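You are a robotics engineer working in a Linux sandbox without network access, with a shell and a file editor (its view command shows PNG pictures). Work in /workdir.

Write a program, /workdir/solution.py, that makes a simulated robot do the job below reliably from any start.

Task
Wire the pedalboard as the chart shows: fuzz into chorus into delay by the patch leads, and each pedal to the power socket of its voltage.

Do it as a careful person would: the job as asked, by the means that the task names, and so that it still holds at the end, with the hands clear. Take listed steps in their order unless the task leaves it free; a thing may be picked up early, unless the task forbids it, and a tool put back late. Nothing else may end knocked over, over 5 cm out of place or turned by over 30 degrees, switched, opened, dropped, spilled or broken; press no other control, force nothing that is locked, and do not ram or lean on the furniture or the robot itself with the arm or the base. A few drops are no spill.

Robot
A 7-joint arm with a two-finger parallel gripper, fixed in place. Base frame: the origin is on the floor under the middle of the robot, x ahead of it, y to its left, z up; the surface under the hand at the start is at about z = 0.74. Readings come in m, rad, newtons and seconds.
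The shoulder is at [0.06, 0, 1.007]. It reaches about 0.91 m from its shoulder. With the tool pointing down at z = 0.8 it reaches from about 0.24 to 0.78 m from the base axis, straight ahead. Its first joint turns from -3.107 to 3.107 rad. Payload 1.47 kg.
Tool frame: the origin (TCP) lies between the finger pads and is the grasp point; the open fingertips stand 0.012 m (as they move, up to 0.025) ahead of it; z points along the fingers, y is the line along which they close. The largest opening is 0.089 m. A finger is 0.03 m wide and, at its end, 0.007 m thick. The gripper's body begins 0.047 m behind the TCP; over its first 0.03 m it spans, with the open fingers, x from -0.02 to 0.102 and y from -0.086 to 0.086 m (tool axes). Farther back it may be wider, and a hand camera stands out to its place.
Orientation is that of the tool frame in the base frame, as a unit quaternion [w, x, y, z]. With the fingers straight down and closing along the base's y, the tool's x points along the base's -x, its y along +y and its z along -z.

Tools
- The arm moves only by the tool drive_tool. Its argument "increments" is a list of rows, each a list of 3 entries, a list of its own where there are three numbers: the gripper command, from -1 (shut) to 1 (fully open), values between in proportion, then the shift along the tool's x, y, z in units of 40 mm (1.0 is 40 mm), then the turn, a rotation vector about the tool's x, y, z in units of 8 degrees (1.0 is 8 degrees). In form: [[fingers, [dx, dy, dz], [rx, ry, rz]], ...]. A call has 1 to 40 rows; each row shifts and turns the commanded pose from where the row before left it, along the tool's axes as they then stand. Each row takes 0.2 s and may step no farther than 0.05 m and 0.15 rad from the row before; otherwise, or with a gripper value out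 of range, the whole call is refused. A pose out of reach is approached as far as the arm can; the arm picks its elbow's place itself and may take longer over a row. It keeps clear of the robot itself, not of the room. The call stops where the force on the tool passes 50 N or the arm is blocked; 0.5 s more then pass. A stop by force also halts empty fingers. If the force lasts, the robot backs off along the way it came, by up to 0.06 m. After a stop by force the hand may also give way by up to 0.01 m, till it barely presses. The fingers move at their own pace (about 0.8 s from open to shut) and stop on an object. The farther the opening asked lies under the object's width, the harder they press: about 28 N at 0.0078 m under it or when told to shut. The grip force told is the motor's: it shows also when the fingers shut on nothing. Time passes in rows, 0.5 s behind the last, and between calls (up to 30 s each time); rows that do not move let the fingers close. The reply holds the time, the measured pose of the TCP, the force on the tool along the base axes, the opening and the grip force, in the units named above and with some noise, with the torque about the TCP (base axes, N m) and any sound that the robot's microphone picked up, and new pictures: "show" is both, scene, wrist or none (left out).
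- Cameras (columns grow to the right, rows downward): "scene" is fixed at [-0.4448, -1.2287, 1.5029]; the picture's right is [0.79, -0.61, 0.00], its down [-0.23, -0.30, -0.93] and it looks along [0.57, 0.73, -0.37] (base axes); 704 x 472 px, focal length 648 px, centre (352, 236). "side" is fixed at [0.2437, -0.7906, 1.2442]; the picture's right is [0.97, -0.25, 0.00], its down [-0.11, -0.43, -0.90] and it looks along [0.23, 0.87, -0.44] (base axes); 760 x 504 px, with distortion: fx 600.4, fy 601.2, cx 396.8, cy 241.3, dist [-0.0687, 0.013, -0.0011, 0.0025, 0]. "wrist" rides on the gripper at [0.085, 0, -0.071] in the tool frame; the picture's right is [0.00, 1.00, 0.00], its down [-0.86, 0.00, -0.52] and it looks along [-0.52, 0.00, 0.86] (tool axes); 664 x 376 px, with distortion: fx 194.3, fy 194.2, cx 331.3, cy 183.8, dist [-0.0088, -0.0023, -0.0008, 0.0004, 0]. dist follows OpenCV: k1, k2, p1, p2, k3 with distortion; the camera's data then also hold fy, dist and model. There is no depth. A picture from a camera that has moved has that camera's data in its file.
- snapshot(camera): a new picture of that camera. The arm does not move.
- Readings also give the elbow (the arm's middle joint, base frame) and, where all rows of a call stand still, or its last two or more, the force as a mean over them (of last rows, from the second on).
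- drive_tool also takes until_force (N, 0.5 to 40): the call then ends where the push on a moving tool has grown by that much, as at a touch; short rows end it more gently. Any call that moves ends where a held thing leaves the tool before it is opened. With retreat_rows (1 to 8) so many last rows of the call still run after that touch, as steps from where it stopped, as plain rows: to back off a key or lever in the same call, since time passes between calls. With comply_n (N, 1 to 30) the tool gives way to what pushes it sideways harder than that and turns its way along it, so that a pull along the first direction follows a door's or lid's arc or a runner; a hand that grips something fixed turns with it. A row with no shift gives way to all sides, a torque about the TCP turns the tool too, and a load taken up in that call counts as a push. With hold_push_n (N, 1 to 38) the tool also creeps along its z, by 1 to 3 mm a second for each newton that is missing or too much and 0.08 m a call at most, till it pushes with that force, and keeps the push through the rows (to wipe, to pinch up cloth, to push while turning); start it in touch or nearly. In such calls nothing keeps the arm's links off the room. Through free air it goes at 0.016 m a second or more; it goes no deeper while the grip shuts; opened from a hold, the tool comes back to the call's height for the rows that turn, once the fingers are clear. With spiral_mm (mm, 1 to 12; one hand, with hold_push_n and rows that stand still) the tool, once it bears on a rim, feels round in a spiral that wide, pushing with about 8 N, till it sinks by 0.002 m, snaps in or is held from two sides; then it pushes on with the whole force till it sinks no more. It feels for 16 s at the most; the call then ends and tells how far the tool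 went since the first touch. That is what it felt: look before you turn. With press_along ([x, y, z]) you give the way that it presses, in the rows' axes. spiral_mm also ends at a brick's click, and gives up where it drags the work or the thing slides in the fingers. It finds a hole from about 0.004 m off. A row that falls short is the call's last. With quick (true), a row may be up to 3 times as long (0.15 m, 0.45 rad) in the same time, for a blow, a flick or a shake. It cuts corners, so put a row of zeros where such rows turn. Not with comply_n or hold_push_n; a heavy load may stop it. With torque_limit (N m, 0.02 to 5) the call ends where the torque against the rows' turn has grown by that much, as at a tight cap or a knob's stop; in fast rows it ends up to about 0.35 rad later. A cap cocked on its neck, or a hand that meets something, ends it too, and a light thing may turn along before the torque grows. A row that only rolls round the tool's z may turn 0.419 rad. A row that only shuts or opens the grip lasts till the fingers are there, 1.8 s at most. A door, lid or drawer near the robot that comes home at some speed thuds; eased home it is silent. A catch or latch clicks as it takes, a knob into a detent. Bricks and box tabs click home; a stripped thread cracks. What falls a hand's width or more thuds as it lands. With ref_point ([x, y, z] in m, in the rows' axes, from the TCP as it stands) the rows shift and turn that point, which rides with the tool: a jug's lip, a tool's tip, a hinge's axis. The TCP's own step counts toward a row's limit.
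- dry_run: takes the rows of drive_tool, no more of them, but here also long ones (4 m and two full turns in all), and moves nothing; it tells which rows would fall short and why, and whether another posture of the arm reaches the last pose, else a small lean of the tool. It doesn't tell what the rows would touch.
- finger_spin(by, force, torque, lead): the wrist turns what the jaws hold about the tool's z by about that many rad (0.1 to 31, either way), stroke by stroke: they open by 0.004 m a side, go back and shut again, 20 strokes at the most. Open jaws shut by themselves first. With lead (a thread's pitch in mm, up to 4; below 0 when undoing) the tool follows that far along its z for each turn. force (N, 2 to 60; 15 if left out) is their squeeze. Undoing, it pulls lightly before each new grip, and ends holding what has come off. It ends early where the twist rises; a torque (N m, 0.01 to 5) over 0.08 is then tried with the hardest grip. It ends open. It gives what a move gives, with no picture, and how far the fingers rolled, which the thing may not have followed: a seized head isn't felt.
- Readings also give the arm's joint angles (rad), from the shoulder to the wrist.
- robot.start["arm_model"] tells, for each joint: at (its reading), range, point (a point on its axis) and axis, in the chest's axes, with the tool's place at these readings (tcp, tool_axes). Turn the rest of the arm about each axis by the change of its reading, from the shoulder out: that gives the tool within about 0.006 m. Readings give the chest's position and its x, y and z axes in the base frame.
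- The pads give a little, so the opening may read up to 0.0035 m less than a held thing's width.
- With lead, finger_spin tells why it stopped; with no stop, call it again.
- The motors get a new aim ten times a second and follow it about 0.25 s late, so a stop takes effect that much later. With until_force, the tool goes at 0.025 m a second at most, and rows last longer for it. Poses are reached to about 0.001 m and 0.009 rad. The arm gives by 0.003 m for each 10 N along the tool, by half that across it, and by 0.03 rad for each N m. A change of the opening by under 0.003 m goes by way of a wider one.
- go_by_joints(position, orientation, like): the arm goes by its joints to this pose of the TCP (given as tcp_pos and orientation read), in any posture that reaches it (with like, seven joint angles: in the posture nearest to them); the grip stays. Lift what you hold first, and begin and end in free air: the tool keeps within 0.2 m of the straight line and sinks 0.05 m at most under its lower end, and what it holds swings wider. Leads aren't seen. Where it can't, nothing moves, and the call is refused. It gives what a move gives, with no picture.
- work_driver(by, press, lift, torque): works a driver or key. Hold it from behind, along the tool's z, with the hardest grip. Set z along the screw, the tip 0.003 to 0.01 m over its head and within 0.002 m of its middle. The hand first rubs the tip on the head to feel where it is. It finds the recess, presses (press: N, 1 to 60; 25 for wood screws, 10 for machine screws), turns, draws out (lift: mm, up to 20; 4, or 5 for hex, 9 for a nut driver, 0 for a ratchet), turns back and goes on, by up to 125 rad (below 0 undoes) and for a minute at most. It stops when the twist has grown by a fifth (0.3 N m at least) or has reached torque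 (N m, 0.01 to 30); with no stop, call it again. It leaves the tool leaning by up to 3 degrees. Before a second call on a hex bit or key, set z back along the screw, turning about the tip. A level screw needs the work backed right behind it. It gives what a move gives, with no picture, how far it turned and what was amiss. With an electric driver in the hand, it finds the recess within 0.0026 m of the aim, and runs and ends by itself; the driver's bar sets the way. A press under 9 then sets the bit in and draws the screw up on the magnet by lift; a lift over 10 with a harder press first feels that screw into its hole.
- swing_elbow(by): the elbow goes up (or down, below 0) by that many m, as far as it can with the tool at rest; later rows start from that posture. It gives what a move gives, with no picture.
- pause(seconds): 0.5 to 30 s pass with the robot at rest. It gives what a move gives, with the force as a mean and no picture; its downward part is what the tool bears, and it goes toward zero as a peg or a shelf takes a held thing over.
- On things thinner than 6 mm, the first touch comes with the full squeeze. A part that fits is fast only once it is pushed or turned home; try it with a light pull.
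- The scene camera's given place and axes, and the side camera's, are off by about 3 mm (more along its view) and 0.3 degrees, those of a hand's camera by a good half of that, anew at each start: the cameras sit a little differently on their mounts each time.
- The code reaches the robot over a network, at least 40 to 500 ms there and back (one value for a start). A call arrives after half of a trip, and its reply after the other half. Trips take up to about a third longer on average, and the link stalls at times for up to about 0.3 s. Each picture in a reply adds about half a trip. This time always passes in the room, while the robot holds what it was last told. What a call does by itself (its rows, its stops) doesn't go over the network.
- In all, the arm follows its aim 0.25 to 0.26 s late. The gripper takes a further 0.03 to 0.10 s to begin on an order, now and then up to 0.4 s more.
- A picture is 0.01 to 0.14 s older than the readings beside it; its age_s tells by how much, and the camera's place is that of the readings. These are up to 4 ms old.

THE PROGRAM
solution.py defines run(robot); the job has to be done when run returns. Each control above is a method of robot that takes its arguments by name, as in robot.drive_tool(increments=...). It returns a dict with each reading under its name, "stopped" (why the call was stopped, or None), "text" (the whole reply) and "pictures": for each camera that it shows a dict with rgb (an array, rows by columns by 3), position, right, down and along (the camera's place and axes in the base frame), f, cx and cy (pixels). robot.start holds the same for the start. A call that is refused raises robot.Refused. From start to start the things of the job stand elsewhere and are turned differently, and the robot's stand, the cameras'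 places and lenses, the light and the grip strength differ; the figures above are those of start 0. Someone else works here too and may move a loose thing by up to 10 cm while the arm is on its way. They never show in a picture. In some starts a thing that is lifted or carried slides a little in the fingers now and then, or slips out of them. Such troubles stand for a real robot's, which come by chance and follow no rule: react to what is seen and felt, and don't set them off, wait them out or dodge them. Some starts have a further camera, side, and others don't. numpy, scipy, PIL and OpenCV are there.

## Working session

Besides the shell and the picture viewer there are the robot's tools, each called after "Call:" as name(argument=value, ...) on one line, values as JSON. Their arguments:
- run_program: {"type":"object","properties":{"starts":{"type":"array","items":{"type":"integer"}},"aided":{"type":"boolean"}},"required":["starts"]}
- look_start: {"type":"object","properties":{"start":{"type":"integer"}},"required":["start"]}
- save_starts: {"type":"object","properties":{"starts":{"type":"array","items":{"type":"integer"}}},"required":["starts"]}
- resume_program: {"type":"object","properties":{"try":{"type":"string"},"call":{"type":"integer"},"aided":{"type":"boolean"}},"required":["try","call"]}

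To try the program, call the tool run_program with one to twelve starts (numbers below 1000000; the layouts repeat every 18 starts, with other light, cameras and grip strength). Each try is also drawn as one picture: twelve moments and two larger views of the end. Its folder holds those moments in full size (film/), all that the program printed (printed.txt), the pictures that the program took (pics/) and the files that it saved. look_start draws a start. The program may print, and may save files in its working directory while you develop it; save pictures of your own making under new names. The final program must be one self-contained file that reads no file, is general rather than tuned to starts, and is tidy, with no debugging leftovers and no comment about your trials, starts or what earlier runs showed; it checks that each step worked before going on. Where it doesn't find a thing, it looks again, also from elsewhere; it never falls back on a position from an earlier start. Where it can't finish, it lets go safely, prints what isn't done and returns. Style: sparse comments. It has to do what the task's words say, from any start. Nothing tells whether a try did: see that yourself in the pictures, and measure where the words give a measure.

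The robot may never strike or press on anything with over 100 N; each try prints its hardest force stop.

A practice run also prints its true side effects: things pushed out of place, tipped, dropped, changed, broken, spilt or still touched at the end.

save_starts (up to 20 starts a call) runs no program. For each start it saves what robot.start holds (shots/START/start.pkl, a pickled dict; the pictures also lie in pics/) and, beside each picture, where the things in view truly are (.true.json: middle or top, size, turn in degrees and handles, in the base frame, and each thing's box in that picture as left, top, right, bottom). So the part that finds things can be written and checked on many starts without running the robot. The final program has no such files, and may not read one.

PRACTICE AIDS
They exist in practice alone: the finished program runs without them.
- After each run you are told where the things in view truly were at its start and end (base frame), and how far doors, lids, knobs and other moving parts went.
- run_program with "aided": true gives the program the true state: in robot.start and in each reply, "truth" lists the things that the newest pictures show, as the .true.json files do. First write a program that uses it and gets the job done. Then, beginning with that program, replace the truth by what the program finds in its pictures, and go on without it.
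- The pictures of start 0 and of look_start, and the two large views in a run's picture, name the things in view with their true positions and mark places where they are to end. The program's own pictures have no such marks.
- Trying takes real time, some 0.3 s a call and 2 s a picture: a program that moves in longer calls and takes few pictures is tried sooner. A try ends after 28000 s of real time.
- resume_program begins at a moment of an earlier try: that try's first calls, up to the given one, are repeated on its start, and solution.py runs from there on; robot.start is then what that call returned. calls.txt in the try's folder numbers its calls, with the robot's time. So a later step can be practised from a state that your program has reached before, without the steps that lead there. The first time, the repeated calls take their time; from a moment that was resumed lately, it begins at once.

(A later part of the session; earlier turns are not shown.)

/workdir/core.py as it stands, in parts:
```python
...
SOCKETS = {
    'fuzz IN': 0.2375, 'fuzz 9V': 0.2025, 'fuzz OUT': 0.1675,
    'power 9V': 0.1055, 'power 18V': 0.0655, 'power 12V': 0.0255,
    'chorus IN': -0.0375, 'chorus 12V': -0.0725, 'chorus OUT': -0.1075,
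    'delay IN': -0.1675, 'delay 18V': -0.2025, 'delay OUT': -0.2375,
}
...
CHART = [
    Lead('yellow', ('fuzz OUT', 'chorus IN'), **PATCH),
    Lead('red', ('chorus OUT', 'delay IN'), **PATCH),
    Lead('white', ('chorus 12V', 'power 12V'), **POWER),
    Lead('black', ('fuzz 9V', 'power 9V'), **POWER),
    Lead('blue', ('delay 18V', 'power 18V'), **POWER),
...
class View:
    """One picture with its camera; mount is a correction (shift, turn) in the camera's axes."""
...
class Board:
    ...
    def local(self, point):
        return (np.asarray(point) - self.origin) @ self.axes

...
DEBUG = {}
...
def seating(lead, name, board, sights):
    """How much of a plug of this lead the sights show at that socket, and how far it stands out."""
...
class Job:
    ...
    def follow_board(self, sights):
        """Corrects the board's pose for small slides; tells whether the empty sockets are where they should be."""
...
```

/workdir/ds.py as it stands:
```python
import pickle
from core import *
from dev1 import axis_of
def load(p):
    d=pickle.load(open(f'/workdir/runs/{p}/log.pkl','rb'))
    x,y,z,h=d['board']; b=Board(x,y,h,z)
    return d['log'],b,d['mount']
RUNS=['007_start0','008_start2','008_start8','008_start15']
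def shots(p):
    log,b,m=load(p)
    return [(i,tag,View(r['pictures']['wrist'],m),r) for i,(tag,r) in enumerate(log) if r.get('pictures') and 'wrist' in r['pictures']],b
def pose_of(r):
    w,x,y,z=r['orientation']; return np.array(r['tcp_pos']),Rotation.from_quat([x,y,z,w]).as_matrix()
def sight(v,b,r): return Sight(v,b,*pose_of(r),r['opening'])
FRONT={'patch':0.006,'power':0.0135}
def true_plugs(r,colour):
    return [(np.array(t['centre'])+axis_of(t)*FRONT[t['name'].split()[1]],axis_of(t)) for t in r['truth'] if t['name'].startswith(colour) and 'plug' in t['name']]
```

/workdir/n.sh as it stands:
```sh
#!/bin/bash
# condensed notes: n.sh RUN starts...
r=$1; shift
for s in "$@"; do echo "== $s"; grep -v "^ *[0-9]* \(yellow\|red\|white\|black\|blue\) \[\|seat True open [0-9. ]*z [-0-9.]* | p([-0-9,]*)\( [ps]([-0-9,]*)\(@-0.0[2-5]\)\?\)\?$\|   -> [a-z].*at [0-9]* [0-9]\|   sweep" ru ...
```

Call:
run_program(starts=[36,38,42,44,45,46,47,48,49,51,52,40], aided=true)

```text
start 36: the program ran to its end; ended at 943 s after 313 calls; force stops 0; side effects: none; picture: runs/015_start36/film.png
truly, at the start (base frame, m): yellow patch lead middle [0.376, 0.001, 0.743]; yellow patch plug middle [0.479, 0.079, 0.747], turned -65.0 degrees; yellow patch plug middle [0.501, 0.032, 0.747], turned -65.0 degrees; red patch lead middle [0.328, -0.113, 0.743]; red patch plug middle [0.457, -0.11, 0.747], turned -100.0 degrees; red patch plug middle [0.447, -0.161, 0.747], turned -100.0 degrees; black power lead middle [0.4, 0.16, 0.742]; black power plug middle [0.502, 0.214, 0.746], turned -75.0 degrees; black power plug middle [0.515, 0.164, 0.746], turned -75.0 degrees; white power lead middle [0.426, -0.101, 0.743]; white power plug middle [0.53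, -0.051, 0.746], turned -81.0 degrees; white power plug middle [0.538, -0.102, 0.746], turned -81.0 degrees; blue power lead middle [0.399, -0.224, 0.742]; blue power plug middle [0.505, -0.269, 0.746], turned -126.0 degrees; blue power plug middle [0.474, -0.311, 0.746], turned -126.0 degrees; fuse middle [0.357, -0.469, 0.759], turned 90.0 degrees
truly, at the end (base frame, m): yellow patch lead middle [0.46, 0.043, 0.759]; yellow patch plug middle [0.574, 0.145, 0.778], turned -90.0 degrees; yellow patch plug middle [0.573, -0.06, 0.778], turned -91.0 degrees; red patch lead middle [0.448, -0.158, 0.76]; red patch plug middle [0.572, -0.13, 0.778], turned -90.0 degrees; red patch plug middle [0.572, -0.19, 0.778], turned -90.0 degrees; black power lead middle [0.459, 0.129, 0.758]; black power plug middle [0.567, 0.18, 0.778], turned -90.0 degrees; black power plug middle [0.566, 0.083, 0.778], turned -90.0 degrees; white power lead middle [0.458, -0.053, 0.758]; white power plug middle [0.566, 0.003, 0.778], turned -90.0 degrees; white power plug middle [0.565, -0.095, 0.778], turned -90.0 degrees; blue power lead middle [0.479, -0.09, 0.764]; blue power plug middle [0.565, 0.043, 0.778], turned -90.0 degrees; blue power plug middle [0.565, -0.225, 0.778], turned -90.0 degrees; string nut middle [0.627, 0.455, 0.753], turned 0.0 degrees

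start 38: the program ran to its end; ended at 1014 s after 294 calls; force stops 0; side effects: none; picture: runs/015_start38/film.png
truly, at the start (base frame, m): yellow patch lead middle [0.207, 0.32, 0.744]; yellow patch plug middle [0.306, 0.403, 0.747], turned -62.0 degrees; yellow patch plug middle [0.33, 0.357, 0.747], turned -62.0 degrees; red patch lead middle [0.404, 0.202, 0.743]; red patch plug middle [0.466, 0.315, 0.747], turned -41.0 degrees; red patch plug middle [0.505, 0.281, 0.747], turned -41.0 degrees; black power lead middle [0.187, 0.43, 0.742]; black power plug middle [0.233, 0.536, 0.746], turned -36.0 degrees; black power plug middle [0.274, 0.506, 0.746], turned -36.0 degrees; white power lead middle [0.288, 0.384, 0.742]; white power plug middle [0.387, 0.443, 0.746], turned -72.0 degrees; white power plug middle [0.403, 0.394, 0.746], turned -72.0 degrees; blue power lead middle [0.532, 0.08, 0.742]; blue power plug middle [0.565, 0.19, 0.746], turned -29.0 degrees; blue power plug middle [0.61, 0.165, 0.746], turned -29.0 degrees; pedalboard middle [0.524, 0.46, 0.781], turned -45.0 degrees
truly, at the end (base frame, m): yellow patch lead middle [0.349, 0.369, 0.76]; yellow patch plug middle [0.351, 0.527, 0.778], turned -44.0 degrees; yellow patch plug middle [0.496, 0.383, 0.778], turned -45.0 degrees; red patch lead middle [0.479, 0.226, 0.76]; red patch plug middle [0.546, 0.334, 0.778], turned -45.0 degrees; red patch plug middle [0.589, 0.291, 0.778], turned -45.0 degrees; black power lead middle [0.28, 0.432, 0.76]; black power plug middle [0.321, 0.546, 0.778], turned -44.0 degrees; black power plug middle [0.389, 0.478, 0.778], turned -45.0 degrees; white power lead middle [0.391, 0.331, 0.76]; white power plug middle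 [0.446, 0.421, 0.778], turned -45.0 degrees; white power plug middle [0.516, 0.353, 0.778], turned -46.0 degrees; blue power lead middle [0.453, 0.295, 0.763]; blue power plug middle [0.418, 0.449, 0.778], turned -44.0 degrees; blue power plug middle [0.609, 0.261, 0.778], turned -45.0 degrees; string nut middle [0.157, 0.8, 0.753], turned 45.0 degrees

start 42: the program ran to its end; ended at 853 s after 310 calls; force stops 0; side effects: none; picture: runs/015_start42/film.png
truly, at the start (base frame, m): yellow patch lead middle [0.129, 0.477, 0.743]; yellow patch plug middle [0.223, 0.565, 0.747], turned -59.0 degrees; yellow patch plug middle [0.25, 0.52, 0.747], turned -59.0 degrees; red patch lead middle [0.33, 0.309, 0.743]; red patch plug middle [0.399, 0.417, 0.747], turned -44.0 degrees; red patch plug middle [0.436, 0.381, 0.747], turned -44.0 degrees; black power lead middle [0.088, 0.616, 0.742]; black power plug middle [0.161, 0.705, 0.746], turned -52.0 degrees; black power plug middle [0.193, 0.664, 0.746], turned -52.0 degrees; white power lead middle [0.278, 0.399, 0.742]; white power plug middle [0.334, 0.5, 0.746], turned -42.0 degrees; white power plug middle [0.372, 0.465, 0.746], turned -42.0 degrees; blue power lead middle [0.461, 0.256, 0.742]; blue power plug middle [0.48, 0.369, 0.746], turned -23.0 degrees; blue power plug middle [0.528, 0.349, 0.746], turned -23.0 degrees
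truly, at the end (base frame, m): yellow patch lead middle [0.28, 0.5, 0.76]; yellow patch plug middle [0.292, 0.652, 0.778], turned -46.0 degrees; yellow patch plug middle [0.433, 0.504, 0.778], turned -47.0 degrees; red patch lead middle [0.413, 0.345, 0.759]; red patch plug middle [0.481, 0.453, 0.778], turned -46.0 degrees; red patch plug middle [0.523, 0.41, 0.778], turned -46.0 degrees; black power lead middle [0.217, 0.56, 0.76]; black power plug middle [0.262, 0.673, 0.778], turned -46.0 degrees; black power plug middle [0.328, 0.602, 0.778], turned -47.0 degrees; white power lead middle [0.339, 0.433, 0.758]; white power plug middle [0.384, 0.544, 0.778], turned -46.0 degrees; white power plug middle [0.452, 0.474, 0.778], turned -46.0 degrees; blue power lead middle [0.386, 0.415, 0.768]; blue power plug middle [0.356, 0.573, 0.778], turned -46.0 degrees; blue power plug middle [0.541, 0.379, 0.778], turned -47.0 degrees; tall valve middle [0.69, 0.239, 0.791], turned -20.0 degrees

start 44: the program ran to its end; ended at 792 s after 271 calls; force stops 0; side effects: none; picture: runs/015_start44/film.png
truly, at the start (base frame, m): yellow patch lead middle [0.147, 0.423, 0.743]; yellow patch plug middle [0.23, 0.521, 0.747], turned -52.0 degrees; yellow patch plug middle [0.262, 0.479, 0.747], turned -52.0 degrees; red patch lead middle [0.389, 0.197, 0.745]; red patch plug middle [0.393, 0.325, 0.747], turned -12.0 degrees; red patch plug middle [0.443, 0.313, 0.747], turned -14.0 degrees; black power lead middle [0.063, 0.527, 0.742]; black power plug middle [0.157, 0.595, 0.746], turned -67.0 degrees; black power plug middle [0.177, 0.547, 0.746], turned -67.0 degrees; white power lead middle [0.239, 0.356, 0.742]; white power plug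 middle [0.304, 0.452, 0.746], turned -47.0 degrees; white power plug middle [0.339, 0.414, 0.746], turned -47.0 degrees; blue power lead middle [0.422, 0.18, 0.742]; blue power plug middle [0.488, 0.271, 0.746], turned -47.0 degrees; blue power plug middle [0.522, 0.24, 0.746], turned -48.0 degrees
truly, at the end (base frame, m): yellow patch lead middle [0.288, 0.417, 0.76]; yellow patch plug middle [0.295, 0.574, 0.778], turned -46.0 degrees; yellow patch plug middle [0.436, 0.426, 0.778], turned -46.0 degrees; red patch lead middle [0.417, 0.267, 0.76]; red patch plug middle [0.485, 0.375, 0.778], turned -46.0 degrees; red patch plug middle [0.526, 0.332, 0.778], turned -46.0 degrees; black power lead middle [0.221, 0.481, 0.76]; black power plug middle [0.265, 0.594, 0.778], turned -46.0 degrees; black power plug middle [0.332, 0.524, 0.778], turned -46.0 degrees; white power lead middle [0.331, 0.376, 0.76]; white power plug middle [0.387, 0.466, 0.778], turned -47.0 degrees; white power plug middle [0.455, 0.396, 0.778], turned -47.0 degrees; blue power lead middle [0.389, 0.337, 0.768]; blue power plug middle [0.359, 0.494, 0.778], turned -46.0 degrees; blue power plug middle [0.544, 0.301, 0.778], turned -46.0 degrees; tall valve middle [0.69, 0.168, 0.791], turned -20.0 degrees

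start 45: the program ran to its end; ended at 950 s after 337 calls; force stops 0; side effects: none; picture: runs/015_start45/film.png
truly, at the start (base frame, m): yellow patch lead middle [0.214, 0.295, 0.743]; yellow patch plug middle [0.301, 0.39, 0.747], turned -56.0 degrees; yellow patch plug middle [0.332, 0.348, 0.747], turned -51.0 degrees; red patch lead middle [0.313, 0.22, 0.743]; red patch plug middle [0.418, 0.294, 0.747], turned -66.0 degrees; red patch plug middle [0.439, 0.246, 0.747], turned -66.0 degrees; black power lead middle [0.206, 0.441, 0.742]; black power plug middle [0.223, 0.556, 0.746], turned -21.0 degrees; black power plug middle [0.271, 0.537, 0.746], turned -21.0 degrees; white power lead middle [0.294, 0.366, 0.742]; white power plug middle [0.351, 0.467, 0.746], turned -43.0 degrees; white power plug middle [0.389, 0.432, 0.746], turned -42.0 degrees; blue power lead middle [0.499, 0.124, 0.742]; blue power plug middle [0.541, 0.231, 0.746], turned -34.0 degrees; blue power plug middle [0.584, 0.202, 0.746], turned -34.0 degrees; pickup ring middle [-0.046, 0.713, 0.746], turned -42.0 degrees
truly, at the end (base frame, m): yellow patch lead middle [0.311, 0.411, 0.761]; yellow patch plug middle [0.315, 0.567, 0.778], turned -45.0 degrees; yellow patch plug middle [0.46, 0.422, 0.778], turned -45.0 degrees; red patch lead middle [0.441, 0.265, 0.76]; red patch plug middle [0.509, 0.373, 0.778], turned -45.0 degrees; red patch plug middle [0.551, 0.33, 0.778], turned -45.0 degrees; black power lead middle [0.241, 0.479, 0.769]; black power plug middle [0.283, 0.586, 0.778], turned -47.0 degrees; black power plug middle [0.352, 0.517, 0.778], turned -45.0 degrees; white power lead middle [0.353, 0.373, 0.76]; white power plug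 middle [0.41, 0.462, 0.778], turned -45.0 degrees; white power plug middle [0.479, 0.392, 0.778], turned -46.0 degrees; blue power lead middle [0.415, 0.335, 0.764]; blue power plug middle [0.382, 0.49, 0.778], turned -45.0 degrees; blue power plug middle [0.571, 0.3, 0.778], turned -45.0 degrees; string nut middle [0.122, 0.836, 0.753], turned 45.0 degrees

start 46: the program ran to its end; ended at 1005 s after 348 calls; force stops 0; side effects: none; picture: runs/015_start46/film.png
truly, at the start (base frame, m): yellow patch lead middle [0.276, 0.37, 0.744]; yellow patch plug middle [0.367, 0.463, 0.747], turned -56.0 degrees; yellow patch plug middle [0.394, 0.417, 0.747], turned -54.0 degrees; red patch lead middle [0.491, 0.25, 0.743]; red patch plug middle [0.532, 0.372, 0.747], turned -31.0 degrees; red patch plug middle [0.577, 0.345, 0.747], turned -31.0 degrees; black power lead middle [0.209, 0.491, 0.742]; black power plug middle [0.29, 0.573, 0.746], turned -58.0 degrees; black power plug middle [0.318, 0.529, 0.746], turned -58.0 degrees; white power lead middle [0.385, 0.397, 0.742]; white power plug middle [0.482, 0.459, 0.746], turned -71.0 degrees; white power plug middle [0.5, 0.41, 0.746], turned -70.0 degrees; blue power lead middle [0.539, 0.147, 0.742]; blue power plug middle [0.602, 0.243, 0.746], turned -46.0 degrees; blue power plug middle [0.638, 0.206, 0.746], turned -46.0 degrees; pedalboard middle [0.624, 0.484, 0.781], turned -47.0 degrees
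truly, at the end (base frame, m): yellow patch lead middle [0.446, 0.4, 0.762]; yellow patch plug middle [0.454, 0.557, 0.778], turned -47.0 degrees; yellow patch plug middle [0.593, 0.407, 0.778], turned -47.0 degrees; red patch lead middle [0.572, 0.248, 0.759]; red patch plug middle [0.641, 0.356, 0.778], turned -47.0 degrees; red patch plug middle [0.682, 0.312, 0.778], turned -47.0 degrees; black power lead middle [0.379, 0.465, 0.761]; black power plug middle [0.424, 0.578, 0.778], turned -47.0 degrees; black power plug middle [0.49, 0.507, 0.778], turned -47.0 degrees; white power lead middle [0.489, 0.355, 0.76]; white power plug middle [0.545, 0.448, 0.778], turned -47.0 degrees; white power plug middle [0.612, 0.377, 0.778], turned -48.0 degrees; blue power lead middle [0.545, 0.32, 0.769]; blue power plug middle [0.517, 0.477, 0.779], turned -47.0 degrees; blue power plug middle [0.701, 0.282, 0.778], turned -47.0 degrees; rectifier valve middle [0.784, 0.121, 0.786], turned -39.0 degrees

start 47: the program ran to its end; ended at 936 s after 304 calls; force stops 0; side effects: none; picture: runs/015_start47/film.png
truly, at the start (base frame, m): yellow patch lead middle [0.18, 0.374, 0.743]; yellow patch plug middle [0.216, 0.497, 0.747], turned -28.0 degrees; yellow patch plug middle [0.262, 0.473, 0.747], turned -28.0 degrees; red patch lead middle [0.317, 0.218, 0.743]; red patch plug middle [0.382, 0.329, 0.747], turned -41.0 degrees; red patch plug middle [0.421, 0.294, 0.747], turned -44.0 degrees; black power lead middle [0.065, 0.505, 0.742]; black power plug middle [0.136, 0.597, 0.746], turned -51.0 degrees; black power plug middle [0.169, 0.556, 0.746], turned -51.0 degrees; white power lead middle [0.286, 0.367, 0.742]; white power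 plug middle [0.361, 0.455, 0.746], turned -53.0 degrees; white power plug middle [0.392, 0.414, 0.746], turned -53.0 degrees; blue power lead middle [0.387, 0.174, 0.742]; blue power plug middle [0.472, 0.253, 0.746], turned -59.0 degrees; blue power plug middle [0.496, 0.208, 0.746], turned -62.0 degrees; pedalboard middle [0.465, 0.522, 0.781], turned -45.0 degrees
truly, at the end (base frame, m): yellow patch lead middle [0.285, 0.436, 0.76]; yellow patch plug middle [0.291, 0.588, 0.778], turned -44.0 degrees; yellow patch plug middle [0.437, 0.445, 0.778], turned -45.0 degrees; red patch lead middle [0.423, 0.285, 0.759]; red patch plug middle [0.487, 0.395, 0.778], turned -45.0 degrees; red patch plug middle [0.53, 0.353, 0.778], turned -45.0 degrees; black power lead middle [0.221, 0.493, 0.76]; black power plug middle [0.261, 0.607, 0.778], turned -44.0 degrees; black power plug middle [0.33, 0.539, 0.778], turned -45.0 degrees; white power lead middle [0.346, 0.371, 0.758]; white power plug middle [0.388, 0.484, 0.778], turned -44.0 degrees; white power plug middle [0.457, 0.415, 0.778], turned -45.0 degrees; blue power lead middle [0.392, 0.355, 0.768]; blue power plug middle [0.358, 0.511, 0.778], turned -44.0 degrees; blue power plug middle [0.549, 0.323, 0.778], turned -44.0 degrees; tall valve middle [0.69, 0.168, 0.791], turned -20.0 degrees

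start 48: the program ran to its end; ended at 983 s after 353 calls; force stops 0; side effects: none; picture: runs/015_start48/film.png
truly, at the start (base frame, m): yellow patch lead middle [0.23, 0.404, 0.743]; yellow patch plug middle [0.267, 0.527, 0.747], turned -28.0 degrees; yellow patch plug middle [0.312, 0.503, 0.747], turned -28.0 degrees; red patch lead middle [0.346, 0.266, 0.744]; red patch plug middle [0.427, 0.366, 0.747], turned -51.0 degrees; red patch plug middle [0.46, 0.326, 0.747], turned -51.0 degrees; black power lead middle [0.11, 0.57, 0.742]; black power plug middle [0.177, 0.665, 0.746], turned -48.0 degrees; black power plug middle [0.211, 0.627, 0.746], turned -48.0 degrees; white power lead middle [0.307, 0.341, 0.742]; white power plug middle [0.373, 0.436, 0.746], turned -47.0 degrees; white power plug middle [0.408, 0.398, 0.746], turned -47.0 degrees; blue power lead middle [0.45, 0.269, 0.742]; blue power plug middle [0.557, 0.311, 0.746], turned -81.0 degrees; blue power plug middle [0.566, 0.26, 0.746], turned -81.0 degrees; short valve middle [0.63, 0.108, 0.78], turned -57.0 degrees
truly, at the end (base frame, m): yellow patch lead middle [0.301, 0.479, 0.76]; yellow patch plug middle [0.311, 0.631, 0.778], turned -45.0 degrees; yellow patch plug middle [0.454, 0.485, 0.778], turned -46.0 degrees; red patch lead middle [0.443, 0.321, 0.759]; red patch plug middle [0.503, 0.435, 0.778], turned -45.0 degrees; red patch plug middle [0.545, 0.392, 0.778], turned -45.0 degrees; black power lead middle [0.238, 0.536, 0.76]; black power plug middle [0.28, 0.65, 0.778], turned -45.0 degrees; black power plug middle [0.349, 0.582, 0.778], turned -46.0 degrees; white power lead middle [0.363, 0.41, 0.757]; white power plug middle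 [0.404, 0.523, 0.778], turned -45.0 degrees; white power plug middle [0.474, 0.455, 0.778], turned -46.0 degrees; blue power lead middle [0.407, 0.399, 0.765]; blue power plug middle [0.377, 0.553, 0.778], turned -45.0 degrees; blue power plug middle [0.565, 0.362, 0.778], turned -46.0 degrees; tall valve middle [0.725, 0.204, 0.791], turned -20.0 degrees

start 49: the program ran to its end; ended at 938 s after 346 calls; force stops 0; side effects: none; picture: runs/015_start49/film.png
truly, at the start (base frame, m): yellow patch lead middle [0.358, 0.042, 0.743]; yellow patch plug middle [0.484, 0.067, 0.747], turned -91.0 degrees; yellow patch plug middle [0.483, 0.015, 0.747], turned -91.0 degrees; red patch lead middle [0.372, -0.154, 0.745]; red patch plug middle [0.496, -0.131, 0.747], turned -90.0 degrees; red patch plug middle [0.498, -0.175, 0.747], turned -93.0 degrees; black power lead middle [0.382, 0.151, 0.742]; black power plug middle [0.497, 0.164, 0.746], turned -97.0 degrees; black power plug middle [0.49, 0.112, 0.746], turned -97.0 degrees; white power lead middle [0.405, -0.046, 0.742]; white power plug middle [0.518, -0.022, 0.746], turned -91.0 degrees; white power plug middle [0.517, -0.074, 0.746], turned -91.0 degrees; blue power lead middle [0.365, -0.195, 0.742]; blue power plug middle [0.48, -0.237, 0.746], turned -119.0 degrees; blue power plug middle [0.437, -0.271, 0.746], turned -113.0 degrees; short valve middle [0.422, -0.469, 0.78], turned -102.0 degrees
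truly, at the end (base frame, m): yellow patch lead middle [0.451, -0.01, 0.76]; yellow patch plug middle [0.56, 0.103, 0.778], turned -87.0 degrees; yellow patch plug middle [0.569, -0.101, 0.778], turned -87.0 degrees; red patch lead middle [0.45, -0.205, 0.76]; red patch plug middle [0.572, -0.171, 0.778], turned -88.0 degrees; red patch plug middle [0.575, -0.231, 0.778], turned -88.0 degrees; black power lead middle [0.443, 0.088, 0.76]; black power plug middle [0.55, 0.138, 0.778], turned -87.0 degrees; black power plug middle [0.555, 0.041, 0.778], turned -87.0 degrees; white power lead middle [0.457, -0.069, 0.76]; white power plug middle [0.559, -0.039, 0.778], turned -88.0 degrees; white power plug middle [0.563, -0.136, 0.778], turned -88.0 degrees; blue power lead middle [0.476, -0.138, 0.768]; blue power plug middle [0.556, 0.001, 0.778], turned -87.0 degrees; blue power plug middle [0.569, -0.266, 0.778], turned -88.0 degrees; tall valve middle [0.557, -0.469, 0.791], turned -65.0 degrees

start 51: the program ran to its end; ended at 1020 s after 337 calls; force stops 0; side effects: none; picture: runs/015_start51/film.png
truly, at the start (base frame, m): yellow patch lead middle [0.245, 0.333, 0.743]; yellow patch plug middle [0.255, 0.461, 0.747], turned -16.0 degrees; yellow patch plug middle [0.305, 0.446, 0.747], turned -16.0 degrees; red patch lead middle [0.354, 0.191, 0.743]; red patch plug middle [0.399, 0.312, 0.747], turned -32.0 degrees; red patch plug middle [0.443, 0.284, 0.747], turned -32.0 degrees; black power lead middle [0.15, 0.484, 0.742]; black power plug middle [0.21, 0.583, 0.746], turned -44.0 degrees; black power plug middle [0.247, 0.547, 0.746], turned -44.0 degrees; white power lead middle [0.33, 0.307, 0.742]; white power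 plug middle [0.36, 0.419, 0.746], turned -28.0 degrees; white power plug middle [0.406, 0.395, 0.746], turned -28.0 degrees; blue power lead middle [0.511, 0.092, 0.742]; blue power plug middle [0.497, 0.206, 0.746], turned -6.0 degrees; blue power plug middle [0.549, 0.2, 0.746], turned -6.0 degrees; fuse middle [0.584, -0.008, 0.759], turned 135.0 degrees
truly, at the end (base frame, m): yellow patch lead middle [0.295, 0.427, 0.76]; yellow patch plug middle [0.305, 0.579, 0.778], turned -45.0 degrees; yellow patch plug middle [0.448, 0.433, 0.778], turned -46.0 degrees; red patch lead middle [0.428, 0.276, 0.759]; red patch plug middle [0.497, 0.382, 0.778], turned -46.0 degrees; red patch plug middle [0.539, 0.339, 0.778], turned -46.0 degrees; black power lead middle [0.234, 0.485, 0.76]; black power plug middle [0.275, 0.599, 0.778], turned -45.0 degrees; black power plug middle [0.343, 0.53, 0.778], turned -46.0 degrees; white power lead middle [0.353, 0.363, 0.758]; white power plug middle [0.399, 0.473, 0.778], turned -46.0 degrees; white power plug middle [0.467, 0.402, 0.778], turned -46.0 degrees; blue power lead middle [0.402, 0.345, 0.768]; blue power plug middle [0.371, 0.501, 0.778], turned -45.0 degrees; blue power plug middle [0.558, 0.309, 0.779], turned -47.0 degrees; string nut middle [0.122, 0.836, 0.753], turned 45.0 degrees

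start 52: the program ran to its end; ended at 962 s after 306 calls; force stops 0; side effects: none; picture: runs/015_start52/film.png
truly, at the start (base frame, m): yellow patch lead middle [0.3, 0.46, 0.743]; yellow patch plug middle [0.309, 0.588, 0.747], turned -16.0 degrees; yellow patch plug middle [0.359, 0.574, 0.747], turned -16.0 degrees; red patch lead middle [0.438, 0.297, 0.744]; red patch plug middle [0.476, 0.417, 0.747], turned -29.0 degrees; red patch plug middle [0.523, 0.397, 0.747], turned -31.0 degrees; black power lead middle [0.139, 0.476, 0.742]; black power plug middle [0.196, 0.576, 0.746], turned -42.0 degrees; black power plug middle [0.234, 0.542, 0.746], turned -42.0 degrees; white power lead middle [0.351, 0.382, 0.742]; white power plug middle [0.364, 0.497, 0.746], turned -19.0 degrees; white power plug middle [0.413, 0.479, 0.746], turned -19.0 degrees; blue power lead middle [0.489, 0.282, 0.742]; blue power plug middle [0.595, 0.329, 0.746], turned -79.0 degrees; blue power plug middle [0.604, 0.278, 0.746], turned -78.0 degrees
truly, at the end (base frame, m): yellow patch lead middle [0.378, 0.469, 0.761]; yellow patch plug middle [0.382, 0.626, 0.778], turned -45.0 degrees; yellow patch plug middle [0.526, 0.48, 0.778], turned -45.0 degrees; red patch lead middle [0.494, 0.368, 0.771]; red patch plug middle [0.575, 0.43, 0.778], turned -45.0 degrees; red patch plug middle [0.617, 0.388, 0.778], turned -45.0 degrees; black power lead middle [0.31, 0.532, 0.76]; black power plug middle [0.352, 0.646, 0.778], turned -45.0 degrees; black power plug middle [0.42, 0.577, 0.778], turned -45.0 degrees; white power lead middle [0.423, 0.426, 0.76]; white power plug middle [0.477, 0.52, 0.778], turned -45.0 degrees; white power plug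 middle [0.545, 0.45, 0.778], turned -46.0 degrees; blue power lead middle [0.478, 0.393, 0.783]; blue power plug middle [0.449, 0.548, 0.779], turned -45.0 degrees; blue power plug middle [0.636, 0.358, 0.778], turned -46.0 degrees; tall valve middle [0.761, 0.239, 0.791], turned -20.0 degrees

start 40: the program ran to its end; ended at 1205 s after 441 calls; force stops 0; side effects: none; picture: runs/015_start40/film.png
truly, at the start (base frame, m): yellow patch lead middle [0.205, 0.375, 0.743]; yellow patch plug middle [0.256, 0.493, 0.747], turned -35.0 degrees; yellow patch plug middle [0.298, 0.463, 0.747], turned -35.0 degrees; red patch lead middle [0.247, 0.305, 0.743]; red patch plug middle [0.329, 0.404, 0.747], turned -52.0 degrees; red patch plug middle [0.361, 0.363, 0.747], turned -52.0 degrees; black power lead middle [0.156, 0.503, 0.742]; black power plug middle [0.223, 0.598, 0.746], turned -48.0 degrees; black power plug middle [0.257, 0.559, 0.746], turned -48.0 degrees; white power lead middle [0.314, 0.413, 0.743]; white power plug middle [0.377, 0.512, 0.746], turned -53.0 degrees; white power plug middle [0.408, 0.47, 0.746], turned -53.0 degrees; blue power lead middle [0.393, 0.334, 0.742]; blue power plug middle [0.484, 0.407, 0.746], turned -68.0 degrees; blue power plug middle [0.503, 0.359, 0.746], turned -68.0 degrees
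truly, at the end (base frame, m): yellow patch lead middle [0.331, 0.449, 0.759]; yellow patch plug middle [0.338, 0.601, 0.778], turned -44.0 degrees; yellow patch plug middle [0.484, 0.457, 0.778], turned -45.0 degrees; red patch lead middle [0.455, 0.318, 0.759]; red patch plug middle [0.534, 0.408, 0.778], turned -45.0 degrees; red patch plug middle [0.577, 0.366, 0.778], turned -45.0 degrees; black power lead middle [0.267, 0.505, 0.76]; black power plug middle [0.308, 0.62, 0.778], turned -44.0 degrees; black power plug middle [0.377, 0.551, 0.778], turned -44.0 degrees; white power lead middle [0.44, 0.363, 0.762]; white power plug middle [0.435, 0.496, 0.778], turned -44.0 degrees; white power plug middle [0.504, 0.427, 0.778], turned -44.0 degrees; blue power lead middle [0.44, 0.368, 0.768]; blue power plug middle [0.405, 0.523, 0.779], turned -44.0 degrees; blue power plug middle [0.597, 0.336, 0.778], turned -45.0 degrees; pedalboard middle [0.512, 0.535, 0.781], turned -45.0 degrees
```

```bash
cd /workdir; W=170 ./n.sh 015 36 38 42 44 45 46 47 48 49 51 52 40 | grep -v "  laid open"
```

```text
== 36
   30 survey [ 0.5785 -0.023   0.7397] -0.4 ((50), 52, 12)
  172   -> SHIFT [-170, -79] at 54 0.49 0B:1.2 0c:0.9 1B:0.8 1c:0.5
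  272   -> SHIFT [-166, -61] at 54 0.49 0B:1.5 0c:0.5
  331   IN-HAND off [0.1, 0.6, -0.8] axis [0.02, 0.05]
  347   seat False open 14.1 z 3.5 | p(11,-0,-1) p(17,-0,-1)
  385 survey [ 0.5785 -0.0229  0.7397] -0.39 ((36), 36, 8)
  415   PRESS chorus OUT filled True snap True
  424   -> SHIFT [-125, -47] at 52 0.50 0B:2.7 0c:0.6 1B:2.5 1c:0.5
  528   -> SHIFT [-203, -82] at 156 0.85 0B:2.8 0c:0.8
  585   -> chorus 12V [-213, -70] at 24 SKEW 0.30 0.47 0B:0.5 0c:0.7
  702   -> SHIFT [-149, 166] at 108 0.67 0B:2.3 0c:0.7
  936 inspect [] -1/0.86 -1/0.86 -1/0.86 -1/0.88 -1/0.82 -1/0.81 -3/0.66 -1/0.75 2/0.88 2/0.89
== 38
   30 survey [0.4741 0.4127 0.7394] 45.3 ((52), 53, 12)
   64   -> SHIFT [-182, 129] at 66 0.52 0B:1.9 0c:0.5 1B:2.4 1c:0.5
  180   -> SHIFT [-234, 167] at 158 0.88 0B:2.6 0c:0.9
  245   -> SHIFT [-232, 209] at 78 0.57 0B:0.7 0c:0.6
  296   -> chorus IN [-206, 79] at 24 SKEW 0.15 0.60 0B:0.6 0c:0.9
  540   -> SHIFT [-36, 73] at 31 0.18 0B:0.5 0c:0.5 1B:0.4 1c:0.5
 1004 inspect [] -1/0.80 -1/0.82 -1/0.85 -1/0.87 -1/0.76 0/0.84 -2/0.73 -1/0.72 1/0.87 2/0.86
== 42
   27 survey [0.411  0.5353 0.74  ] 43.64 ((45), 51, 12)
  350   -> SHIFT [-143, -25] at 88 0.61 0B:2.5 0c:0.6
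  387   -> SHIFT [-143, -81] at 48 0.49 0B:0.6 0c:0.5
  425   -> SHIFT [-176, -84] at 48 0.49 0B:1.9 0c:0.5
  701   -> SHIFT [-187, -206] at 148 0.79 0B:3.3 0c:0.8
  806   IN-HAND off [-6.6, -0.5, -0.1] axis [0.01, -0.0]
  846 inspect [] 0/0.85 0/0.83 -1/0.87 -1/0.88 0/0.84 -1/0.84 -2/0.70 -3/0.61 2/0.88 3/0.89
== 44
   27 survey [0.4144 0.4567 0.7404] 43.71 ((51), 53, 12)
  643   -> SHIFT [-199, -203] at 156 0.81 0B:2.4 0c:0.8
  747   IN-HAND off [-2.1, 0.4, 0.3] axis [0.0, 0.0]
  784 inspect [] -1/0.83 -1/0.85 0/0.88 -1/0.87 0/0.75 -1/0.84 -2/0.75 -2/0.66 4/0.93 3/0.90
== 45
   26 survey [0.4373 0.453  0.7399] 44.94 ((48), 52, 12)
   52   -> SHIFT [-204, 64] at 70 0.58 0B:1.0 0c:0.8 1B:2.8 1c:0.6
  434   -> SHIFT [-55, 235] at 60 0.52 0B:6.9 0c:0.6 1B:3.0 1c:0.5
  524   -> SHIFT [-149, 146] at 144 0.77 0B:5.0 0c:0.8
  594   carry stopped row 10: the force on the tool changed b [-50, 112, 84]
  662 black HIDDEN
  662   -> SHIFT [-132, 263] at 73 0.37 0c:0.4
  677   carry stopped row 23: the force on the tool changed b [-183, 268, 33]
  707   -> SHIFT [-93, 203] at 48 0.49 0B:0.1 0c:0.5
  838   IN-HAND off [-0.3, -0.0, -2.4] axis [-0.0, -0.02]
  943 inspect [] -1/0.86 -1/0.87 -1/0.87 -1/0.89 -1/0.78 -1/0.83 0/0.67 -1/0.77 1/0.87 3/0.88
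== 46
   28 survey [0.5716 0.4383 0.7396] 43.01 ((53), 54, 12)
  112   -> SHIFT [-217, 172] at 178 0.86 0B:3.9 0c:0.9
  172   -> SHIFT [-149, 160] at 70 0.54 0B:1.4 0c:0.5
  223   -> SHIFT [-193, 181] at 54 0.49 0B:0.9 0c:0.5
  308   IN-HAND off [-0.4, 0.6, -3.4] axis [0.01, -0.05]
  327   seat True open 14.1 z 1.6 | p(-0,1,1) s(19,0,-3)@-0.03 p(29,-0,-2)
  418   -> SHIFT [-119, -51] at 62 0.51 0B:3.7 0c:0.5
  583   -> SHIFT [-51, 98] at 48 0.49 0B:2.6 0c:0.5
  863   -> SHIFT [-187, -205] at 124 0.71 0B:1.0 0c:0.7
  996 inspect [] 0/0.86 0/0.86 0/0.83 0/0.85 1/0.76 0/0.82 -1/0.73 0/0.71 4/0.87 1/0.87
== 47
   28 survey [0.4149 0.474  0.7404] 45.43 ((50), 51, 12)
  367   -> SHIFT [-146, -19] at 104 0.67 0B:2.8 0c:0.7
The white lead: the fingers did not shut on it alone
  402   -> SHIFT [-160, -16] at 120 0.70 0B:2.8 0c:0.7
  690   -> SHIFT [-192, -213] at 140 0.76 0B:2.9 0c:0.8
The blue lead: the fingers did not shut on it alone
  743   -> SHIFT [-183, -203] at 128 0.77 0B:2.9 0c:0.8
  804   -> SHIFT [-141, -210] at 48 0.49 0B:1.0 0c:0.5
  928 inspect [] -1/0.85 -1/0.86 -1/0.86 -1/0.88 -1/0.78 -1/0.81 -1/0.79 1/0.74 2/0.90 1/0.88
== 48
   24 survey [0.432  0.515  0.7399] 44.45 ((54), 55, 12)
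  223   -> SHIFT [-154, -158] at 78 0.56 0B:2.0 0c:0.6
  264   -> SHIFT [-174, -92] at 126 0.80 0B:2.2 0c:0.8
  307   -> SHIFT [-160, -171] at 134 1.02 0B:1.1 0c:1.0
  345   -> SHIFT [-143, -146] at 78 1.18 0B:1.4 0c:1.2
  714   -> SHIFT [-122, -147] at 104 0.65 0B:1.4 0c:0.7
  753   CAUGHT [-189,-177,97][6,1,-2]
  762   -> SHIFT [-146, -149] at 96 0.63 0B:2.9 0c:0.6
  780   carry stopped row 28: the force on the tool changed b [-179, -208, 34]
  797   CAUGHT [-179,-208,99][3,2,-1]
  806   -> SHIFT [-130, -206] at 52 0.50 0B:0.5 0c:0.5
  857   -> SHIFT [-185, -211] at 64 0.53 0B:2.7 0c:0.5
  975 inspect [] 0/0.88 -1/0.84 0/0.89 0/0.87 -1/0.82 1/0.87 -1/0.73 -1/0.72 2/0.88 1/0.87
== 49
   31 survey [ 0.5723 -0.0636  0.7403] 2.58 ((50), 54, 12)
  251   carry stopped row 8: the force on the tool changed by [-86, -64, 55]
  252   carry stopped row 3: the force on the tool changed by [-86, -63, 56]
  282   -> SHIFT [-111, -79] at 54 0.49 0B:0.1 0c:0.5
  330   -> SHIFT [-196, -48] at 54 0.49 0B:0.5 0c:0.5
  483   -> SHIFT [-53, 60] at 48 0.49 0B:0.6 0c:0.5
  636   -> SHIFT [-111, 174] at 56 0.51 0B:2.2 0c:0.5
  674   -> SHIFT [-161, 150] at 48 0.49 0B:1.3 0c:0.5
  766   -> SHIFT [-137, -147] at 56 0.56 0B:3.5 0c:0.6 1B:0.9 1c:0.7
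  786   carry stopped row 34: the force on the tool changed b [-180, -73, 33]
  803   CAUGHT [-179,-74,96][5,-2,-1]
  930 inspect [] -1/0.87 -1/0.86 -1/0.86 0/0.87 -1/0.77 -1/0.80 -1/0.74 -1/0.75 2/0.87 1/0.87
== 51
   31 survey [0.4214 0.4622 0.74  ] 43.19 ((52), 53, 12)
  244   -> SHIFT [-125, -88] at 58 0.50 0B:2.1 0c:0.5
  451   -> SHIFT [-105, -51] at 68 0.55 0B:3.2 0c:0.5
  613   -> SHIFT [-145, 173] at 96 0.63 0B:3.1 0c:0.6
  654   -> SHIFT [-133, 199] at 72 0.56 0B:0.7 0c:0.6
  697   -> SHIFT [-168, 166] at 48 0.50 0B:0.1 0c:0.5
  903   IN-HAND off [0.6, -1.2, 2.2] axis [-0.04, 0.14]
  936   seat False open 11.8 z 0.3 | p(1,-0,1) s(6,-0,1)@-0.05 p(16,-3,3)
  938   withdraw False
  968 survey [0.4259 0.4636 0.74  ] 44.23 ((8), 8, 2)
  995   PRESS delay 18V filled True snap True
 1012 inspect [] -1/0.84 -1/0.85 -1/0.86 -1/0.87 -1/0.79 -1/0.80 -1/0.76 -2/0.73 0/0.86 1/0.86
== 52
   32 survey [0.5032 0.5105 0.7405] 44.7 ((43), 54, 12)
  254   -> SHIFT [-128, -53] at 54 0.49 0B:1.0 0c:0.5
  566   -> SHIFT [-176, 240] at 48 0.49 0B:0.8 0c:0.5
  754   -> SHIFT [-124, -145] at 108 0.68 0B:2.3 0c:0.7
  802   -> SHIFT [-222, -183] at 172 0.86 0B:2.3 0c:0.9
  909   IN-HAND off [-3.8, 0.1, 0.5] axis [0.0, 0.0]
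  954 inspect [] 0/0.83 -1/0.83 -1/0.83 -1/0.82 0/0.79 0/0.80 -1/0.71 -4/0.67 3/0.78 1/0.81
== 40
   26 survey [0.4613 0.4867 0.7397] 45.46 ((50), 53, 12)
  106   -> SHIFT [-208, 104] at 86 0.61 0B:0.7 0c:0.6
The yellow lead: the fingers did not shut on it alone
  202   -> SHIFT [-258, -3] at 106 0.64 0B:1.8 0c:0.6 1B:4.0 1c:0.7
  239   -> SHIFT [-259, -71] at 98 0.62 0B:1.9 0c:0.6 1B:5.0 1c:0.7
  342   -> SHIFT [-239, -111] at 182 0.94 0B:2.5 0c:0.9
  395   -> SHIFT [-218, -150] at 70 0.53 0B:4.2 0c:0.5
  447   -> SHIFT [-184, -227] at 82 0.57 0B:1.1 0c:0.6
  499   -> SHIFT [-165, -268] at 58 0.50 0B:2.8 0c:0.5
  546   -> chorus OUT [-156, -189] at 24 SKEW -0.30 0.30 0B:0.3 0c:0.6
  938   -> SHIFT [-213, -131] at 176 0.88 0B:2.6 0c:0.9 1B:3.5 1c:2.0
 1052   -> SHIFT [-185, -147] at 88 0.61 0B:2.9 0c:0.6
 1164 inspect ['chorus 12V'] -1/0.84 -1/0.85 -1/0.84 -1/0.87 -2/0.39 -2/0.57 0/0.75 -3/0.63 1/0.86 1/0.86
 1177   withdraw False
 1186   PRESS chorus 12V filled True snap False
 1197 inspect [] -1/0.85 -1/0.86 -1/0.84 -1/0.86 -1/0.66 -1/0.68 -1/0.74 -3/0.65 1/0.86 1/0.86
```

```bash
cd /workdir; cat > t25.py <<'EOF'
import glob,collections
from ds import *
class FakeHand: pass
stats=collections.Counter()
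for f in sorted(glob.glob('runs/015_*/log.pkl')):
    p=f.split('/')[1]; log,b,m=load(p)
    # jumps of leads or board between pictures while the hand stays high
    last={}; jumps=[]
    for t,r in log:
        if t=='note': continue
        if t not in('start','survey','measure_board','sweep','locate','inspect','choose',''):
            if not (t=='take' and r['tcp_pos'][2]>0.83): last={}; continue
        if r.get('pictures'):
            for x in r.get('truth',[]):
                if 'lead' in x['name'] or x['name']=='pedalboard':
                    c=np.array(x['centre'])
                    if x['name'] in last and np.linalg.norm(c-last[x['name']])>0.01: jumps.append((r['time'],x['name'],round(np.linalg.norm(c-last[x['name']]),3)))
                    last[x['name']]=c
    out=[]
    for i,(t,r) in enumerate(log):
        if t=='note' and r['kind']=='held':
            x,y,z,h=r['board']; bb=Board(x,y,h,z); q=log[i-1][1]
            s=sight(View(q['pictures']['wrist'],r['mount']),bb,q)
            j=Job.__new__(Job); j.board=bb; j.filled=r['filled']; j.hand=FakeHand(); j.hand.mount=r['mount']
            j.follow_board([s]); stats[DEBUG['follow']]+=1
            near=[n for n in r['filled'] if abs(bb.local(s.view.origin)[1]-SOCKETS[n])<0.12]
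            pr=[seating(next(l for l in CHART if l.colour==r['filled'][n]),n,bb,[s])[0] for n in near]
            if DEBUG['follow'][1]<3: out.append('%d/%d:'%DEBUG['follow']+','.join('%.1f'%v for v in pr))
    print(p,jumps,' '.join(out))
print(sorted(stats.items(),key=lambda kv:kv[0][::-1]))
EOF
python3 t25.py
```

```text
015_start36 [] 1/1: 1/1: 1/1:0.5 0/0:0.3,0.0 0/0:0.0,0.7 0/0:0.0,0.7,0.2 0/0:0.9 2/2:0.0,0.4,0.3 0/0:0.8,0.0,0.5,0.3 0/0:0.7
015_start38 [] 0/0: 1/1: 1/1:0.3 0/0:0.0,0.3 0/0:0.0,0.8 0/0:0.6,0.8 2/2:0.0 0/0:0.9 0/0:0.9,0.3,0.0,0.2 0/0:0.7
015_start40 [] 2/2: 0/0: 0/0: 0/0:0.3,0.0 0/0:0.0,0.8 0/0:0.0,0.8,0.2 2/2:0.0,0.1 0/0:0.9 1/1:0.0,0.7,0.1 0/0:0.8,0.2,0.0,0.1
015_start42 [] 2/2: 1/2: 1/1:0.2 1/1:0.0,0.0 0/0:0.7,0.7 0/0:0.0,0.8,0.0 2/2:0.0 0/0:0.9 0/0:0.7 0/0:0.8,0.0,0.1,0.1
015_start44 [] 2/2: 1/1: 1/1:0.3 0/0:0.0,0.4 1/1:0.0,0.8 0/0:0.8,0.7 2/2:0.0 0/0:0.9 0/0:0.7 0/0:0.8,0.2,0.0,0.1
015_start45 [] 0/0: 1/1: 1/1:0.4 0/0:0.0,0.3 1/1:0.0,0.8 0/0:0.7,0.8 0/0:0.9 2/2:0.0,0.0 2/2:0.0,0.1 0/0:0.9,0.3,0.0,0.2 0/0:0.7
015_start46 [] 1/1: 1/1: 1/1:0.3 0/0:0.0,0.3 1/1:0.0,0.8 0/0:0.7,0.8 2/2:0.0 0/0:0.9 0/0:0.7 0/0:0.8,0.2,0.0,0.1
015_start47 [] 1/1: 2/2: 1/1:0.3 0/0:0.0,0.6 0/0:0.7,0.7 2/2:0.7,0.8,0.0 2/2:0.0,0.3 0/0:0.9 0/0:0.7 0/0:0.8,0.0,0.2,0.1
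015_start48 [] 2/2: 1/1: 0/0:0.0 1/1:0.5,0.0 1/1:0.0,0.8 2/2:0.1,0.8,0.3 2/2:0.0 0/0:0.8 0/0:0.7 0/0:0.7,0.2,0.0,0.1
015_start49 [] 1/1: 1/2: 1/1:0.3 0/0:0.2,0.0 0/0:0.0,0.8 0/0:0.8,0.7 0/0:0.8 2/2:0.0,0.1,0.1 1/1:0.0,0.8,0.2 0/0:0.8,0.1,0.0,0.0
015_start51 [] 0/0: 1/1: 1/1:0.5 0/0:0.0,0.4 0/0:0.0,0.8 2/2:0.7,0.8,0.0 0/0:0.8 2/2:0.0,0.3 0/0:0.8,0.0,0.3,0.2 0/0:0.7
015_start52 [] 1/1: 1/1: 1/1:0.4 0/0:0.0,0.4 1/1:0.0,0.8 0/0:0.7,0.8 2/2:0.0 2/2:0.0,0.4 0/0:0.7 0/0:0.8,0.1,0.0,0.1
[((0, 0), 65), ((1, 1), 32), ((1, 2), 2), ((2, 2), 22)]
```

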